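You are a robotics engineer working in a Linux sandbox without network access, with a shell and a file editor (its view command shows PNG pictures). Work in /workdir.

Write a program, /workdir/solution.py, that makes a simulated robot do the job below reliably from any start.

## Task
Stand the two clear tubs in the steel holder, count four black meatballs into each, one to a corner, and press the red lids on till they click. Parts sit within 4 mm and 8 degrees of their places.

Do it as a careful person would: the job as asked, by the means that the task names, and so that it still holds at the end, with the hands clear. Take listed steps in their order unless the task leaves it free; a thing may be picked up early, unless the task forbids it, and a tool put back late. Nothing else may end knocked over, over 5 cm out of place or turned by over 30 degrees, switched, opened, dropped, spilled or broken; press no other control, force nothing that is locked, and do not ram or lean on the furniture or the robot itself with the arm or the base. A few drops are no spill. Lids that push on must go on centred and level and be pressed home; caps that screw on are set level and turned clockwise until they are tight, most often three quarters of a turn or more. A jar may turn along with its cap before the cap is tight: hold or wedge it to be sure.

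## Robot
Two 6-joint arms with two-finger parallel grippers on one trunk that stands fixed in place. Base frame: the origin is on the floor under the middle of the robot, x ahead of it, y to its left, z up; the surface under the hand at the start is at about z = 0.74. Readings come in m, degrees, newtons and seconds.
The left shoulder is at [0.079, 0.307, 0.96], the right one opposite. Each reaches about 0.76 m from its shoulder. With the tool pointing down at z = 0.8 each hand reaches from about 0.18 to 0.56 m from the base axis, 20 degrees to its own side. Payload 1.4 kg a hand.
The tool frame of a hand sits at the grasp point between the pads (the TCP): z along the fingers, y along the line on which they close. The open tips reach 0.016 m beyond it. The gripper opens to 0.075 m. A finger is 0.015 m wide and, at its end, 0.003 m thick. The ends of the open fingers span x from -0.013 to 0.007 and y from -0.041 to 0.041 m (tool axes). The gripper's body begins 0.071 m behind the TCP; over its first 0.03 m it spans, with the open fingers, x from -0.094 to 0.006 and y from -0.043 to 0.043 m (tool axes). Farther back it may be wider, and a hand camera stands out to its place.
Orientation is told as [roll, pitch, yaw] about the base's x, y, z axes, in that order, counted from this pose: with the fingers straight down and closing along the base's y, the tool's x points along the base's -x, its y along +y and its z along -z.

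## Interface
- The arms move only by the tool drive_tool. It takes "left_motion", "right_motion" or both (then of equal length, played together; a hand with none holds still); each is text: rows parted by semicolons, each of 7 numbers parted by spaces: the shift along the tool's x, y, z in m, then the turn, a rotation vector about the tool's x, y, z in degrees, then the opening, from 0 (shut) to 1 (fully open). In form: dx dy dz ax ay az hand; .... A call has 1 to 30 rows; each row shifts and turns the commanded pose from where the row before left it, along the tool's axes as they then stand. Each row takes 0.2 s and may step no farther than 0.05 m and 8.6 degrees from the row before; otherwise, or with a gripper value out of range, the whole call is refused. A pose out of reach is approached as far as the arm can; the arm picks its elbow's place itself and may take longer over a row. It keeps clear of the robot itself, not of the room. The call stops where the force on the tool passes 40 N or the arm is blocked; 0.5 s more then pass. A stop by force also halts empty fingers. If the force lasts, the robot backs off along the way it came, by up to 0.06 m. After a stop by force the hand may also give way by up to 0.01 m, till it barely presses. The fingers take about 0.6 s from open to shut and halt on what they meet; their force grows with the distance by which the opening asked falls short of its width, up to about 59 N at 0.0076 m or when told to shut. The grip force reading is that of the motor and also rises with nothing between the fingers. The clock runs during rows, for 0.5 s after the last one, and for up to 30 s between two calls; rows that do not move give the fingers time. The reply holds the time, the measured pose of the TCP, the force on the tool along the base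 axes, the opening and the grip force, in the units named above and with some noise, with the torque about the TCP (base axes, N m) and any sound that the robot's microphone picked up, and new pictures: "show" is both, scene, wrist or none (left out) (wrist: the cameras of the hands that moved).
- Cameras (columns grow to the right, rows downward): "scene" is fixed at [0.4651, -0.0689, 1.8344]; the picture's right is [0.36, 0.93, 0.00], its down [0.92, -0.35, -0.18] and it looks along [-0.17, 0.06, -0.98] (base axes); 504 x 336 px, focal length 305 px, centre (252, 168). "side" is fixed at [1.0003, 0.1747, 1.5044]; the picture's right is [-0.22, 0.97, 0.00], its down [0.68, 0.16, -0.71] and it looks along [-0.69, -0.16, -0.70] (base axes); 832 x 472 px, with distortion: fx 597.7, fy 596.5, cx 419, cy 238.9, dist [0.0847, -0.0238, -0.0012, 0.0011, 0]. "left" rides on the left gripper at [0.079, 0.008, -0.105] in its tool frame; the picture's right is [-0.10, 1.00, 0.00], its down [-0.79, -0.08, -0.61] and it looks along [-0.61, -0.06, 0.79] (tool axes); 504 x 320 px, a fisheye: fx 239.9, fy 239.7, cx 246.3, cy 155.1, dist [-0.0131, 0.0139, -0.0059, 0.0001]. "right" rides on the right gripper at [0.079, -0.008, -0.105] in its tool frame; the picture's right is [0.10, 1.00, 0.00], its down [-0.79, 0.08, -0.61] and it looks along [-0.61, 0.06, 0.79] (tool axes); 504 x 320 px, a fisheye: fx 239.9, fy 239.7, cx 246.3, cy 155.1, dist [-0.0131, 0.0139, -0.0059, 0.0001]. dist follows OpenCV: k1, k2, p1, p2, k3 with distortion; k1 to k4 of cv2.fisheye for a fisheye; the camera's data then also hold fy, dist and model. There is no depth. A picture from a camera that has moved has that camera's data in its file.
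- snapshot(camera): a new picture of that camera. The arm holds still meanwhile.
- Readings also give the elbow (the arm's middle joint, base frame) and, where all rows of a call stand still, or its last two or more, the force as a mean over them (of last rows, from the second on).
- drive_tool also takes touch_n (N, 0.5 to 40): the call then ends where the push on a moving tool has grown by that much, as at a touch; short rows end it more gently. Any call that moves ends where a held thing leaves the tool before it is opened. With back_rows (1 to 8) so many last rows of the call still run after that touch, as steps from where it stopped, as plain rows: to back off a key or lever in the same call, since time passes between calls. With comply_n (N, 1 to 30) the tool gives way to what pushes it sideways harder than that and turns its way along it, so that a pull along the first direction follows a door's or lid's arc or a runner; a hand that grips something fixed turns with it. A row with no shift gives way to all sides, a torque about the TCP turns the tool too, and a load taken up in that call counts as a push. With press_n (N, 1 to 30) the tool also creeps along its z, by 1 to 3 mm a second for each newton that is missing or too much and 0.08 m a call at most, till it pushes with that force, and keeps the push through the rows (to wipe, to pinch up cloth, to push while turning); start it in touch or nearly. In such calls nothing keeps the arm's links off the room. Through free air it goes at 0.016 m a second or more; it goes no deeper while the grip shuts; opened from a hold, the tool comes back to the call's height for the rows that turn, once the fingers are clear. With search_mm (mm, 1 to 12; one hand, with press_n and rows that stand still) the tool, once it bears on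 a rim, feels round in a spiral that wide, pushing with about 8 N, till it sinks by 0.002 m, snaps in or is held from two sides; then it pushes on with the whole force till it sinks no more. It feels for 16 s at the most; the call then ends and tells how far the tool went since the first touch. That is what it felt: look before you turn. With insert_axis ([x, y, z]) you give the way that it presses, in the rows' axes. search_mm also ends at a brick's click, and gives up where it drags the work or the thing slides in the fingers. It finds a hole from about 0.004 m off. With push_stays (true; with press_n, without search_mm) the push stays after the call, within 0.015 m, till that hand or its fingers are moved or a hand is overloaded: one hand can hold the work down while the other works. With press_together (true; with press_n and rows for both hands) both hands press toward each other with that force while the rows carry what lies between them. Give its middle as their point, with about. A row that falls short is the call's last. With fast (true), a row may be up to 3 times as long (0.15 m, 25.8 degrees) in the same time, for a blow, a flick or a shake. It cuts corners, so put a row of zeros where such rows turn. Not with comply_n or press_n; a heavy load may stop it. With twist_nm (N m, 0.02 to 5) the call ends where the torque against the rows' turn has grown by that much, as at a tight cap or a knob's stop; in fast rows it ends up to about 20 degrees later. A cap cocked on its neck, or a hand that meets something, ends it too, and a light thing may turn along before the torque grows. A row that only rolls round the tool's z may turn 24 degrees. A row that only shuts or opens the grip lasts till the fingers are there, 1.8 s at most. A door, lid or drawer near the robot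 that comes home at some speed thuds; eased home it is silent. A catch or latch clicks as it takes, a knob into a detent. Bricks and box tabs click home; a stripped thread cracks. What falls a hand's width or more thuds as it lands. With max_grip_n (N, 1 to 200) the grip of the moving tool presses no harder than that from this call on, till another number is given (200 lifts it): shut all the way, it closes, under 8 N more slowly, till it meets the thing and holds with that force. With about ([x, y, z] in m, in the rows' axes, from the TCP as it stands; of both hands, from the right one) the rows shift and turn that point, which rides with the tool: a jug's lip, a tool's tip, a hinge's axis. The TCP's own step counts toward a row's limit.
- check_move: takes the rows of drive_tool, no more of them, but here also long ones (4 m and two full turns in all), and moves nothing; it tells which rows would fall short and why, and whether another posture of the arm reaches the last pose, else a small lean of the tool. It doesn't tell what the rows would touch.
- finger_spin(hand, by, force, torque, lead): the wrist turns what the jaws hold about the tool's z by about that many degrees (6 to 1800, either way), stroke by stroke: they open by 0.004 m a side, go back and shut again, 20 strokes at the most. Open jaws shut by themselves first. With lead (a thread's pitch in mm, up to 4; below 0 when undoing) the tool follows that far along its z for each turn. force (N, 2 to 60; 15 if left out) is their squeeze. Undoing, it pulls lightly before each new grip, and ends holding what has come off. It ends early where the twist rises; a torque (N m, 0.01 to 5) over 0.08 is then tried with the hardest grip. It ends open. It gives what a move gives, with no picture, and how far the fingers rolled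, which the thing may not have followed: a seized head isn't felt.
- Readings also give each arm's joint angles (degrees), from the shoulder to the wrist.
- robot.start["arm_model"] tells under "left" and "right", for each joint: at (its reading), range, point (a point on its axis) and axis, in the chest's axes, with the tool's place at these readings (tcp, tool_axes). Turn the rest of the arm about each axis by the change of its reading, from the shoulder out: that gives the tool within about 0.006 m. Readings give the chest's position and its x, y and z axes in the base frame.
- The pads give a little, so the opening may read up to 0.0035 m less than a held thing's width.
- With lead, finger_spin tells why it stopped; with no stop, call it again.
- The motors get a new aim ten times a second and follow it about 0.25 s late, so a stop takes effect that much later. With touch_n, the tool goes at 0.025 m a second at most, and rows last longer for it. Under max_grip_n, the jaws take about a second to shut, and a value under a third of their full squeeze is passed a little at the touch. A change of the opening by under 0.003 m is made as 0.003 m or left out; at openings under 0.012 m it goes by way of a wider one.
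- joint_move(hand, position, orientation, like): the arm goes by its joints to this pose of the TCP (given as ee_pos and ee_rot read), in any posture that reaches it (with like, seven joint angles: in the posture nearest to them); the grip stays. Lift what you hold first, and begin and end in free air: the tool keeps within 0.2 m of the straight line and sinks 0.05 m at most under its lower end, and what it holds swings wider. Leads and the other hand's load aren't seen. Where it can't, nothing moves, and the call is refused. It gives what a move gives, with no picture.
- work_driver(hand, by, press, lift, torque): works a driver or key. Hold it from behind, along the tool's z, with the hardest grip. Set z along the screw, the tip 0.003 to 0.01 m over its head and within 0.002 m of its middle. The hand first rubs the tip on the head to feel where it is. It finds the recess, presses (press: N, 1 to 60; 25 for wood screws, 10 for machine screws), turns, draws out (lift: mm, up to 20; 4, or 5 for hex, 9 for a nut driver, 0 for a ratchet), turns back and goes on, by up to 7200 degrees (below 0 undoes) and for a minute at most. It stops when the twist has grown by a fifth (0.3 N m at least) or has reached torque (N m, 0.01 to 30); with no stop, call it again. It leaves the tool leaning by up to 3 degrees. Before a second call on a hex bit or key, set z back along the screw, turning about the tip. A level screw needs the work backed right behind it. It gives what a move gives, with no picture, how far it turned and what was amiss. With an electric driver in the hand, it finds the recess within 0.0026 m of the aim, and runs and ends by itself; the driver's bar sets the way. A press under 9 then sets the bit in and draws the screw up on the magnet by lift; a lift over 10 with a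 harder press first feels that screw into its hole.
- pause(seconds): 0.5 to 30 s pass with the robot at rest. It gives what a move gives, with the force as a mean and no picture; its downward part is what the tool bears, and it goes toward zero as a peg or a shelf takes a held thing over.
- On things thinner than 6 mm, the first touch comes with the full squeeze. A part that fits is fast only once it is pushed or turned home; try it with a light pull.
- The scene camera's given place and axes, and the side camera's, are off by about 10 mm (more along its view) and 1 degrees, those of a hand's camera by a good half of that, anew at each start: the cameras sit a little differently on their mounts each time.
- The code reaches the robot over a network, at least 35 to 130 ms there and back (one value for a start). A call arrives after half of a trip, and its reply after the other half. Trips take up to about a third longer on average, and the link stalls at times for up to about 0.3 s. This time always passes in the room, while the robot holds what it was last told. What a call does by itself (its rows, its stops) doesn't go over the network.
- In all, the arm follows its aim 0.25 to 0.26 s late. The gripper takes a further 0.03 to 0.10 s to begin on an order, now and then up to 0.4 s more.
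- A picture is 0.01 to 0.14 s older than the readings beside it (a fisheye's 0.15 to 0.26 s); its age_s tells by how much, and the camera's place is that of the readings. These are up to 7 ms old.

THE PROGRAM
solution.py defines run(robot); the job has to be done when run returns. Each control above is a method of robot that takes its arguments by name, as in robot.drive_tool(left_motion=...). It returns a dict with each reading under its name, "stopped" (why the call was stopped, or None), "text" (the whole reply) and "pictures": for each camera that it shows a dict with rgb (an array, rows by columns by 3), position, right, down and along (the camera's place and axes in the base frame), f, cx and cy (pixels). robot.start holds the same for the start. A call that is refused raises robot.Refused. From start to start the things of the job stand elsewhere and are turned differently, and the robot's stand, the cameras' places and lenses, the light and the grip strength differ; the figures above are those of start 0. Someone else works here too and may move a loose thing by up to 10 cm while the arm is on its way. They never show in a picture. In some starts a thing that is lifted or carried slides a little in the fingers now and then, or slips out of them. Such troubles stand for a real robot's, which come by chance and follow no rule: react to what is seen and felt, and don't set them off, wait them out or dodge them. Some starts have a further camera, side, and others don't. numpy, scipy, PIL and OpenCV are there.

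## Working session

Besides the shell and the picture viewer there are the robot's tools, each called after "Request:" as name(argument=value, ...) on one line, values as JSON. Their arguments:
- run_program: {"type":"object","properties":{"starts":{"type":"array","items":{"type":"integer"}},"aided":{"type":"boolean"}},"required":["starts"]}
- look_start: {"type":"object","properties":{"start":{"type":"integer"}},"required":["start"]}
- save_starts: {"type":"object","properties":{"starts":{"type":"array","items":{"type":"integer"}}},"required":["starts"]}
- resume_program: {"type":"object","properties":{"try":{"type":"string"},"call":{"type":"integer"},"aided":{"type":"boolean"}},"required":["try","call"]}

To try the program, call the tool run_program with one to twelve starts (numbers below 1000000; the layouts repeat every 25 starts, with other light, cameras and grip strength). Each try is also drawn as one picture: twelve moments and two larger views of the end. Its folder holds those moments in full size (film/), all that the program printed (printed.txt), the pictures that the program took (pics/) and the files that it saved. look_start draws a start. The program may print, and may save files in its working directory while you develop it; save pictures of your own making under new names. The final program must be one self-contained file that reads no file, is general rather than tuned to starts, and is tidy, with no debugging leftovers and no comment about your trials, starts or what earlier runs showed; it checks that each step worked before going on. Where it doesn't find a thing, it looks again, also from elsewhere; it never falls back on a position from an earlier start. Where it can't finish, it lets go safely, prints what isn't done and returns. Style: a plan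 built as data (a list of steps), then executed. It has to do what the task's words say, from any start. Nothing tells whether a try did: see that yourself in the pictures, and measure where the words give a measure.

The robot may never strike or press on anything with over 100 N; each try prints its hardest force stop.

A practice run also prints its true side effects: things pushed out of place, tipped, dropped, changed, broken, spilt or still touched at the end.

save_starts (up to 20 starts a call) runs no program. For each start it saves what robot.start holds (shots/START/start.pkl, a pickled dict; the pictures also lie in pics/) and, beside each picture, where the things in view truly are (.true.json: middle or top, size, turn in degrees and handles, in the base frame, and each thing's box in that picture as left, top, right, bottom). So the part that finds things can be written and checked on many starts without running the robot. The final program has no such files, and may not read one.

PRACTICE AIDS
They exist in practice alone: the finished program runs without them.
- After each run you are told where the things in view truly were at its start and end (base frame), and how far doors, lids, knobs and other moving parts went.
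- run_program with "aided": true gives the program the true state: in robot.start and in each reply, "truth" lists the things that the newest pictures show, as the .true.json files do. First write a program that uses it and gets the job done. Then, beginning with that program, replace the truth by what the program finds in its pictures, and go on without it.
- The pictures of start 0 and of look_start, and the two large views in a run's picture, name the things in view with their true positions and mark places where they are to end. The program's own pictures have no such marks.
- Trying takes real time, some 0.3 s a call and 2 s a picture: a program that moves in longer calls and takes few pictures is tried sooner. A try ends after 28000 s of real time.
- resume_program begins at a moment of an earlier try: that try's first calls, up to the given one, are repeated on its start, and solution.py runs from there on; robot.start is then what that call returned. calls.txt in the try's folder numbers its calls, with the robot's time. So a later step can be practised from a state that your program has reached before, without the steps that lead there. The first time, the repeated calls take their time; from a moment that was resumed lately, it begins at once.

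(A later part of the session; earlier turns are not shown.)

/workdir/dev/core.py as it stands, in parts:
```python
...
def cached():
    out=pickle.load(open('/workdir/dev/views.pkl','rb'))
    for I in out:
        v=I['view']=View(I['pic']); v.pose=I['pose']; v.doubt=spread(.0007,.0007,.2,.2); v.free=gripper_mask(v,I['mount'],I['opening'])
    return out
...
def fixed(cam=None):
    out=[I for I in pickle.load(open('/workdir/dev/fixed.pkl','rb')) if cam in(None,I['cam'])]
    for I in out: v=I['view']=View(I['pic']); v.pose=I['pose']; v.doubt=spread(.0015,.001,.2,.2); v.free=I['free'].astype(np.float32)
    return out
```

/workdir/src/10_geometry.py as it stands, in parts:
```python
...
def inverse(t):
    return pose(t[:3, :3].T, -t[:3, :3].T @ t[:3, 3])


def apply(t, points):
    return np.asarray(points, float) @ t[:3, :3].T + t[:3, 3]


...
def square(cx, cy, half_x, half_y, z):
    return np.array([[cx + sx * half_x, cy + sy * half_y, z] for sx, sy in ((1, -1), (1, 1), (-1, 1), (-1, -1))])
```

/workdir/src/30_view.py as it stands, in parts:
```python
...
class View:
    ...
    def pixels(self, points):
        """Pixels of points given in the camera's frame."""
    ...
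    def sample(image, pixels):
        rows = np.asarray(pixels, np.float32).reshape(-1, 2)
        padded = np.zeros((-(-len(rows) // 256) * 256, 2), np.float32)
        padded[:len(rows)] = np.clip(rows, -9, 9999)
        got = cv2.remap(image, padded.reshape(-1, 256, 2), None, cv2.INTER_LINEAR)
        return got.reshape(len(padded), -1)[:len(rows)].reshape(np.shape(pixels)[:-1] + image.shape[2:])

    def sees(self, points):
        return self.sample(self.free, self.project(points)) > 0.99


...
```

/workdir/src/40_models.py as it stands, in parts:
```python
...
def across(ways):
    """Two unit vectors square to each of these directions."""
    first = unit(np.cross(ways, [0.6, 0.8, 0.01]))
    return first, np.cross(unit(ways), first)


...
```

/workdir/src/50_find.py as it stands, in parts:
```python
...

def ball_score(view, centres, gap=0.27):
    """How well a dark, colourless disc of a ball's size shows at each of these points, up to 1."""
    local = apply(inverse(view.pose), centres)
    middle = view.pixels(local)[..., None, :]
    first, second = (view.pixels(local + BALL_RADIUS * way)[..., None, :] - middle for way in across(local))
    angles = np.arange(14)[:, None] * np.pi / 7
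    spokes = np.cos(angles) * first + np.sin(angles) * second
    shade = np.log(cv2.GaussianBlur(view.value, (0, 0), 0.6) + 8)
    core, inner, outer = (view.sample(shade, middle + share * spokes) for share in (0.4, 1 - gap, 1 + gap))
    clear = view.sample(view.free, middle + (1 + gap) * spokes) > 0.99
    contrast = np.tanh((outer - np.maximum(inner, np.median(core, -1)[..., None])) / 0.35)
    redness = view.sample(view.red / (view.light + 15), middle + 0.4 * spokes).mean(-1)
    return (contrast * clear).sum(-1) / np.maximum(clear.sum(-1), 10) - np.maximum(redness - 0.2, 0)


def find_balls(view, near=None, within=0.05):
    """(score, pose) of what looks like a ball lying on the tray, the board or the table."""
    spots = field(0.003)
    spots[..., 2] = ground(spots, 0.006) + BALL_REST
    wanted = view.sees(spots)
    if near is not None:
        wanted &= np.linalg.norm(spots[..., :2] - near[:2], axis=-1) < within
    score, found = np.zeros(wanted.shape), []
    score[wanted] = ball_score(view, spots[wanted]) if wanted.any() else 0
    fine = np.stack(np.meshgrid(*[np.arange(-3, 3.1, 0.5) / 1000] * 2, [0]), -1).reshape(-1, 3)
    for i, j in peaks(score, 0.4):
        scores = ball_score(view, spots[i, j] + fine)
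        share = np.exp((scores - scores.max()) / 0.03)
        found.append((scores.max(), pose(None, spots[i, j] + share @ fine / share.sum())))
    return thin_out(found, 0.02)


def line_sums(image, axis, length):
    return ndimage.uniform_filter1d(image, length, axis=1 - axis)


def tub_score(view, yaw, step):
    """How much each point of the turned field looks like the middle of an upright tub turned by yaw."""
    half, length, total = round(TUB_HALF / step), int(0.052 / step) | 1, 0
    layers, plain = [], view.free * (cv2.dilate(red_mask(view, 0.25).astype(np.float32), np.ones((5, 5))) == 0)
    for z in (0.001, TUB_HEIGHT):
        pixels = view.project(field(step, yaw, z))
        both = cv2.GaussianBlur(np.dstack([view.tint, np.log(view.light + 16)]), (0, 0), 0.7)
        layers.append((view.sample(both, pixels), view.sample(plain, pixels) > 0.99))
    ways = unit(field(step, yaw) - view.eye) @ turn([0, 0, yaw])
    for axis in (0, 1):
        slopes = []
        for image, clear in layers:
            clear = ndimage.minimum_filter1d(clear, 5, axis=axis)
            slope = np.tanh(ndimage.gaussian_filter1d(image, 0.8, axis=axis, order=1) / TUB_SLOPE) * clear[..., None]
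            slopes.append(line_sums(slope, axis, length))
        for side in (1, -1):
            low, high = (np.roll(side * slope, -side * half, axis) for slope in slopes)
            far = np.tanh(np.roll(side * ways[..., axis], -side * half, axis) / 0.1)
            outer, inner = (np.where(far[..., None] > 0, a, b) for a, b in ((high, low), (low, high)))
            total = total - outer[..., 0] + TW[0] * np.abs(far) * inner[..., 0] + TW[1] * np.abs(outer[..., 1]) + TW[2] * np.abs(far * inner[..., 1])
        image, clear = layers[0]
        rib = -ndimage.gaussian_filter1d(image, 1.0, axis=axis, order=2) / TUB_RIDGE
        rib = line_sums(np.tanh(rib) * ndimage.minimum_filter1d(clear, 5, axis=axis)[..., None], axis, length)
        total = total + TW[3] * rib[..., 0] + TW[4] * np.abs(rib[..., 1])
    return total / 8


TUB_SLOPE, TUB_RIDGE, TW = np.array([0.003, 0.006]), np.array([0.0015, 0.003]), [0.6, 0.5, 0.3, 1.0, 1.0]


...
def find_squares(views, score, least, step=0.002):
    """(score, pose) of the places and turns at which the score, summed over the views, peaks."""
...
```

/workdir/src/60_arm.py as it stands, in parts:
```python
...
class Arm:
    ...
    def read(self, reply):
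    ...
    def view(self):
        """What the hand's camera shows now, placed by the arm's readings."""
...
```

View /tmp/a.png

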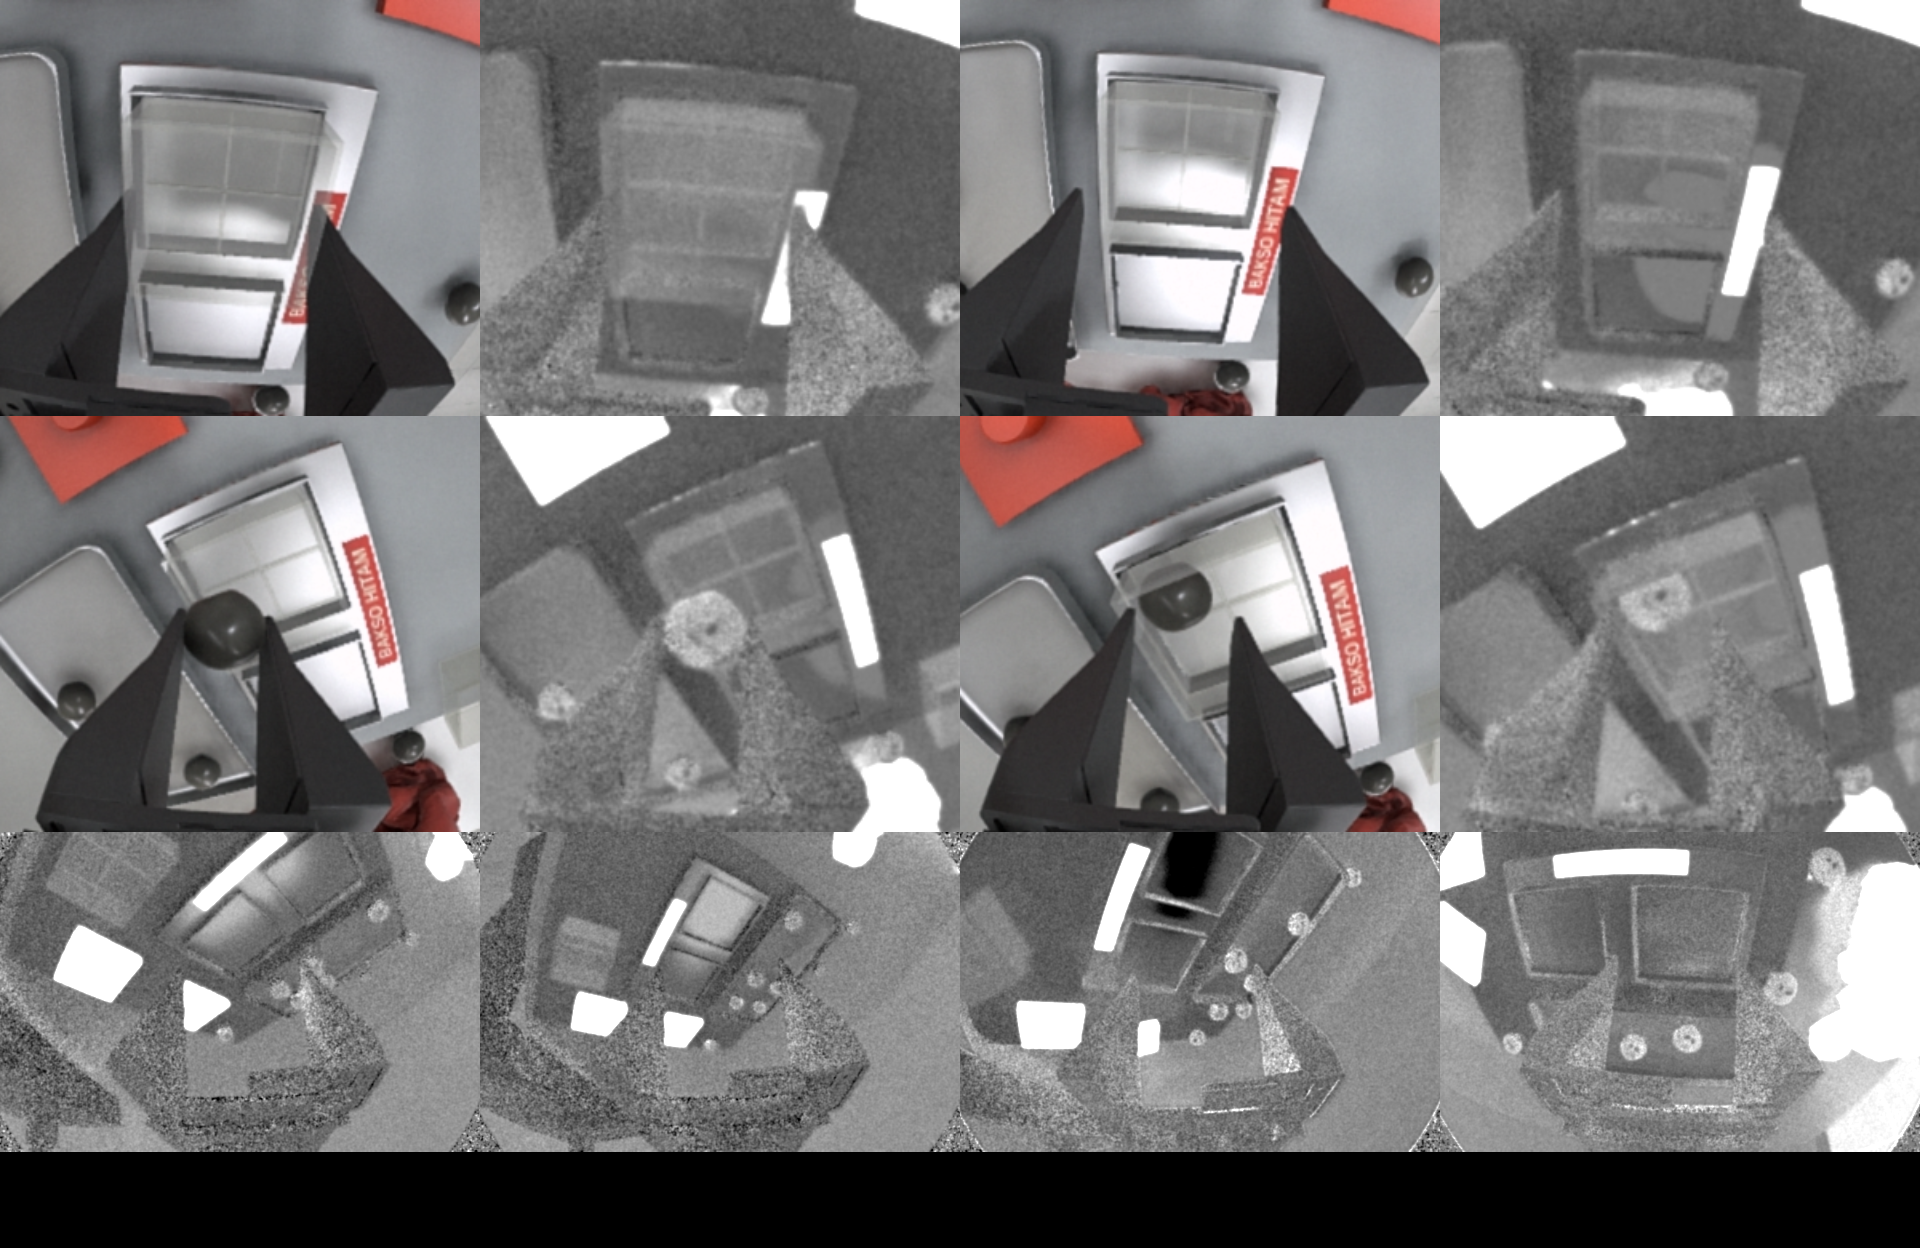

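```bash
cd /workdir; python - <<'E'
s=open('/workdir/src/50_find.py').read()
i=s.index('def ball_score'); j=s.index('def find_balls')
s=s[:i]+'''def ball_score(view, centres):
    """How well a dark, olive disc of a ball's size shows at each of these points, up to 1."""
    local = apply(inverse(view.pose), centres)
    middle = view.pixels(local)[..., None, :]
    first, second = (view.pixels(local + BALL_RADIUS * way)[..., None, :] - middle for way in across(local))
    angles = np.arange(14)[:, None] * np.pi / 7
    spokes = np.cos(angles) * first + np.sin(angles) * second
    channels = cv2.GaussianBlur(np.dstack([np.log(view.value + 8), view.tint, view.red / (view.light + 15)]), (0, 0), 0.6)
    core, inner, outer = (view.sample(channels, middle + share * spokes) for share in (0.4, 0.72, 1.27))
    clear = view.sample(view.free, middle + 1.27 * spokes) > 0.99
    contrast = np.tanh((outer[..., 0] - np.maximum(inner[..., 0], np.median(core[..., 0], -1)[..., None])) / 0.35)
    outline = (contrast * clear).sum(-1) / np.maximum(clear.sum(-1), 10)
    olive = np.median(np.concatenate([core[..., 1], inner[..., 1]], -1), -1)
    uneven = np.abs(inner[..., 0] - np.median(core[..., 0], -1)[..., None]).mean(-1)
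    return outline - np.clip(12 * (BW[0] - olive), 0, 0.5) - np.maximum(core[..., 2].mean(-1) - 0.2, 0) - BW[1] * np.maximum(uneven - 0.1, 0)


BW = [0.04, 1.0]


'''+s[j:]
s=s.replace('''            slope = np.tanh(ndimage.gaussian_filter1d(image, 0.8, axis=axis, order=1) / TUB_SLOPE) * clear[..., None]
''','''            slope = ndimage.gaussian_filter1d(image, 0.8, axis=axis, order=1) / TUB_SLOPE
            slope = np.tanh(slope) * clear[..., None] / (1 + (slope[..., 1:] / TW[5]) ** 2)
''').replace("1.0, 1.0]\n","1.0, 1.0, 12]\n").replace('''        rib = line_sums(np.tanh(rib) * ndimage''','''        rib = line_sums(np.tanh(rib) / (1 + (rib[..., 1:] / TW[5] / 1.5) ** 2) * ndimage''')
open('/workdir/src/50_find.py','w').write(s)
E
cd dev; cat > t_ball.py <<'E'
from core import *
from multiprocessing import Pool
V=fixed('scene')+fixed('side')[::2]+cached()[::5]
def one(k):
    I=V[k]; v=I['view']; B=find_balls(v); T=[t[1] for t in I['truth'] if 'ball' in t[0]]; o=[]; hit=set()
    for t in T:
        m=[k for k,(s,p) in enumerate(B) if np.linalg.norm(p[:2,3]-t[:2])<.011]; hit|=set(m)
        if v.sees(square(*t[:2],.014,.014,t[2])).all(): o.append((B[m[0]][0] if m else 0,np.linalg.norm(B[m[0]][1][:2,3]-t[:2])*1e3 if m else 0,*t[:2]*1e3))
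    f=[(s,*p[:2,3]*1e3) for k,(s,p) in enumerate(B) if k not in hit]
    return I['start'],I.get('cam','hand'),o,f
if __name__=='__main__':
  with Pool(2) as P: R=P.map(one,range(len(V)))
  for cam in('scene','side','hand'):
    o=np.array([x for r in R if r[1]==cam for x in r[2]]); print(cam,len(o),np.percentile(o[:,0],[0,2,5,10,25,50]),'err',np.percentile(o[:,1],[50,90,100]))
    print('  weak',[(r[0],round(float(x[0]),2),int(x[2]),int(x[3])) for r in R if r[1]==cam for x in r[2] if x[0]<.55][:22])
    print('  false',[(r[0],round(float(x[0]),2),int(x[1]),int(x[2])) for r in R if r[1]==cam for x in r[3] if x[0]>.45][:22])
E
export OMP_NUM_THREADS=1; time python t_ball.py; cat > t_tub.py <<'E'
from core import *
import core,sys
from multiprocessing import Pool
V=fixed('scene')+[I for I in cached() if any('portion' in t[0] and I['view'].sees(square(*t[1][:2],.03,.03,.01)).all() for t in I['truth'])][::6]
def one(a):
    k,tw,sl,rg=a; core.TW[:]=tw; core.TUB_SLOPE[:]=sl; core.TUB_RIDGE[:]=rg
    I=V[k]; v=I['view']; Fd=find_squares([v],tub_score,.05); T=[t for t in I['truth'] if 'portion' in t[0]]; hit=set(); o=[]
    for t in T:
        m=[k for k,(s,p) in enumerate(Fd) if np.linalg.norm(p[:2,3]-t[1][:2])<.015]
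        hit|=set(m)
        if v.sees(square(*t[1][:2],.03,.03,.01)).all() and t[3]==0: o.append(Fd[m[0]][0] if m else 0)
    return o,([(s,*(p[:2,3]*1e3).round()) for k,(s,p) in enumerate(Fd) if k not in hit]+[(.45*Fd[0][0],0,0)])[0]
if __name__=='__main__':
  with Pool(2) as P:
    for a in(([.6,.5,.3,1,1,12],[.003,.006],[.0015,.003]),([.6,.5,.3,1,1,6],[.003,.006],[.0015,.003]),([.6,.3,.3,1.3,1,10],[.002,.005],[.001,.002])):
        R=P.map(one,[(k,*a) for k in range(len(V))]); m=np.array([x/f[0] for o,f in R for x in o]); print(a,np.percentile(m,[0,5,10,25,50]),(m<1).sum(),len(m),np.percentile([x for o,f in R for x in o],[0,10,50]),np.percentile([f[0] for o,f in R],[50,90,100]))
        print([(V[k]['start'],V[k].get('cam','h')[0],np.round(o,2).tolist(),np.round(f,2).tolist()) for k,(o,f) in enumerate(R) if o and min(o)<1.2*f[0]])
E
time python t_tub.py
```

```text
scene 175 [0.   0.51 0.61 0.67 0.76 0.84] err [2.26 3.38 4.89]
  weak [(2, 0.0, -103, 170), (12, 0.52, -50, 171), (20, 0.0, -168, 15), (23, 0.0, 79, 171), (24, 0.5, -57, 171)]
  false [(8, 0.46, 192, -286), (16, 0.54, -262, -56), (18, 0.49, 190, 69)]
side 96 [0.   0.   0.   0.   0.58 0.71] err [3.3  6.08 8.21]
  weak [(0, 0.53, 65, 107), (4, 0.0, -86, 137), (4, 0.47, 65, 107), (4, 0.0, -145, 13), (8, 0.0, -172, 25), (8, 0.53, -32, 111), (8, 0.0, -86, 153), (8, 0.0, 9, 166), (10, 0.47, -21, -201), (10, 0.0, -32, 111), (10, 0.0, -127, 57), (10, 0.0, 65, 107), (10, 0.0, -67, 219), (10, 0.0, -89, 157), (10, 0.0, 51, 161), (15, 0.0, -36, 101), (15, 0.0, -122, 25), (22, 0.0, -168, 1), (24, 0.0, -168, 25), (24, 0.54, -57, 171)]
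  false [(0, 0.5, 199, -262), (4, 0.51, -99, 139), (8, 0.56, -100, 155), (10, 0.52, 63, 169), (10, 0.5, -172, 13), (15, 0.51, -51, 92), (15, 0.49, -133, 19), (22, 0.61, -207, 42)]
hand 135 [0.   0.   0.   0.   0.46 0.66] err [2.99 5.86 9.82]
  weak [(1, 0.47, 14, 107), (1, 0.48, 65, 107), (1, 0.0, -40, 227), (1, 0.0, 15, 155), (1, 0.0, 63, 154), (1, 0.0, 14, 107), (1, 0.0, 65, 107), (1, 0.0, -40, 227), (1, 0.0, 15, 155), (1, 0.0, 63, 154), (1, 0.49, -134, 220), (1, 0.0, -40, 227), (1, 0.0, 15, 155), (1, 0.45, -86, 95), (1, 0.0, -134, 220), (1, 0.0, 14, 107), (1, 0.0, 65, 107), (1, 0.0, 15, 155), (1, 0.0, 63, 154), (1, 0.51, -134, 220), (1, 0.52, 14, 107), (1, 0.0, -40, 227)]
  false [(7, 0.73, -125, 194), (7, 0.71, -138, 13), (7, 0.56, -101, 199), (16, 0.48, -174, 6), (6, 0.58, -128, -42)]
([0.6, 0.5, 0.3, 1, 1, 12], [0.003, 0.006], [0.0015, 0.003]) [1.02 1.2  1.37 1.48 1.61] 0 48 [0.64 0.77 0.95] [0.59 0.67 0.69]
[(0, 's', [0.64, 0.7], [0.62, 153.0, -186.0]), (21, 's', [0.67, 0.91], [0.65, 139.0, -196.0])]
([0.6, 0.5, 0.3, 1, 1, 6], [0.003, 0.006], [0.0015, 0.003]) [0.92 1.18 1.25 1.43 1.53] 1 48 [0.55 0.68 0.8 ] [0.53 0.59 0.62]
[(0, 's', [0.57, 0.65], [0.57, 153.0, -189.0]), (21, 's', [0.55, 0.82], [0.6, 137.0, -196.0])]
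([0.6, 0.3, 0.3, 1.3, 1, 10], [0.002, 0.005], [0.001, 0.002]) [0.94 1.09 1.24 1.41 1.52] 2 48 [0.61 0.74 0.9 ] [0.6  0.66 0.68]
[(0, 's', [0.63, 0.68], [0.65, 153.0, -189.0]), (3, 's', [0.77, 1.06], [0.65, -84.0, 359.0]), (21, 's', [0.61, 0.9], [0.65, 139.0, -196.0])]
real	0m32.039s
user	0m26.607s
sys	0m13.036s

real	3m21.766s
user	5m39.195s
sys	0m6.971s
```

```bash
cd /workdir; ls; wc -l src/*.py dev/*.py; cat src/10_geometry.py src/20_sizes.py
```

```text
dev
pics
runs
shots
solution.py
src
start0
   89 src/10_geometry.py
   30 src/20_sizes.py
  224 src/30_view.py
  143 src/40_models.py
  178 src/50_find.py
  316 src/60_arm.py
   33 dev/arm_err.py
   27 dev/cache.py
   57 dev/core.py
    9 dev/data.py
   31 dev/fit0.py
   34 dev/fit_fingers.py
   17 dev/fit_shelf.py
   37 dev/fit_station.py
   28 dev/fit_tub.py
   20 dev/fric.py
   60 dev/geo.py
   18 dev/jt.py
   17 dev/jt2.py
   13 dev/jt3.py
   12 dev/jt4.py
   12 dev/lay.py
   14 dev/p4.py
   15 dev/p5.py
   28 dev/poses.py
   16 dev/t_ball.py
   23 dev/t_find.py
   17 dev/t_tub.py
   16 dev/t_tub2.py
    9 dev/v1.py
    9 dev/v2.py
    8 dev/v3.py
   10 dev/v4.py
   10 dev/v5.py
   18 dev/x1.py
   28 dev/x2.py
   64 dev/x3.py
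   27 dev/x4.py
   17 dev/xhead.py
   39 dev/xlib.py
 1773 total
import itertools
from collections import namedtuple

import cv2
import numpy as np
from scipy import ndimage
from scipy.spatial.transform import Rotation

DEG = np.pi / 180
UP = np.array([0.0, 0.0, 1.0])
TOOL_DOWN = np.diag([-1.0, 1.0, -1.0])


# ---------------------------------------------------------------- rigid motions

def pose(rot=None, at=(0, 0, 0)):
    out = np.eye(4)
    if rot is not None:
        out[:3, :3] = rot
    out[:3, 3] = at
    return out


def turn(vector):
    return cv2.Rodrigues(np.asarray(vector, float))[0]


def turn_of(rot):
    return Rotation.from_matrix(rot).as_rotvec()


def flat(x, y, z, yaw=0.0):
    return pose(turn([0, 0, yaw]), (x, y, z))


def inverse(t):
    return pose(t[:3, :3].T, -t[:3, :3].T @ t[:3, 3])


def apply(t, points):
    return np.asarray(points, float) @ t[:3, :3].T + t[:3, 3]


def nudge(six):
    """The small motion [shift, rotation vector] as a pose."""
    return pose(turn(six[3:]), six[:3])


def six_of(t):
    return np.r_[t[:3, 3], turn_of(t[:3, :3])]


def carry_over(t):
    """Maps a small motion given in the axes of frame t to the same motion in the outer frame."""
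    rot = t[:3, :3]
    return np.block([[rot, np.cross(t[:3, 3], rot.T).T], [np.zeros((3, 3)), rot]])


def spread(shift, rise, tilt, yaw):
    """Covariance of a small motion; metres and degrees."""
    return np.diag(np.square([shift, shift, rise, tilt * DEG, tilt * DEG, yaw * DEG]))


def yaw_of(t):
    return np.arctan2(t[1, 0], t[0, 0])


def tilt_of(t):
    return np.arccos(np.clip(t[2, 2], -1, 1))


def wrap(angle, period=2 * np.pi):
    return (angle + period / 2) % period - period / 2


def unit(v):
    return v / (np.linalg.norm(v, axis=-1, keepdims=True) + 1e-12)


def proper(axes):
    """The rotation whose columns are nearest to the three given axes."""
    u, _, vt = np.linalg.svd(np.array(axes, float).T)
    return u @ vt


def square(cx, cy, half_x, half_y, z):
    return np.array([[cx + sx * half_x, cy + sy * half_y, z] for sx, sy in ((1, -1), (1, 1), (-1, 1), (-1, -1))])


# ---------------------------------------------------------------- sizes of the things, in metres
# The station frame lies on the board under the middle of the holder as it is first seen: x along the holder,
# y from its label to the tray. Rectangles are given as middle x, y and half sizes.

TABLE_HEIGHT = 0.74
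BOARD_THICKNESS = 0.010
BOARD = (0.0405, 0.0075, 0.170, 0.190)
TRAY = (-0.0104, 0.1335, 0.1135, 0.0576)
TRAY_RIM, TRAY_WALL, TRAY_FLOOR = 0.0163, 0.007, 0.001
PLATE = (0.0, 0.0, 0.095, 0.0525)
PLATE_TOP = 0.0076
LABEL = (0.0, -0.0423, 0.0451, 0.0075)
POCKETS = ((-0.0485, 0.0082), (0.0485, 0.0082))
POCKET_OUTER, POCKET_INNER, POCKET_RIM = 0.038, 0.036, 0.018
WORK_RANGE = 0.36                               # how far from the middle of the board things are looked for

# A tub's and a lid's frame lies in the middle of its underside, a ball's in its centre.
TUB_HALF, TUB_HEIGHT, TUB_WALL, TUB_RIB = 0.0338, 0.0336, 0.0016, 0.0038
LID_HALF, LID_PLATE, LID_HEIGHT, KNOB_RADIUS = 0.036, 0.0088, 0.0247, 0.011
BALL_RADIUS, BALL_REST = 0.0137, 0.013
CORNERS = tuple((sx * 0.016, sy * 0.016) for sx, sy in ((-1, 1), (1, -1), (-1, -1), (1, 1)))

# A finger's outline in tool axes, y counted outward from its pad: front edge from the tip up, then the back edge.
FINGER_FRONT = np.array([[6.0, 2.3, 16.0], [6.1, 7.3, -12.0], [6.0, 23.6, -50.9], [6.0, 25.5, -64.0]]) / 1000
FINGER_BACK = np.array([[-5.6, 0.0, 16.0], [-56.2, 2.3, -42.5]]) / 1000
RACK = np.array([[7.6, -33.0, -64.6], [8.1, -11.5, -64.7]]) / 1000
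FULL_OPENING = 0.075
SHELF = (0.05, 0.0, 0.125, 0.43), 0.81, 0.872   # the beam that carries the arms, in the base frame
```

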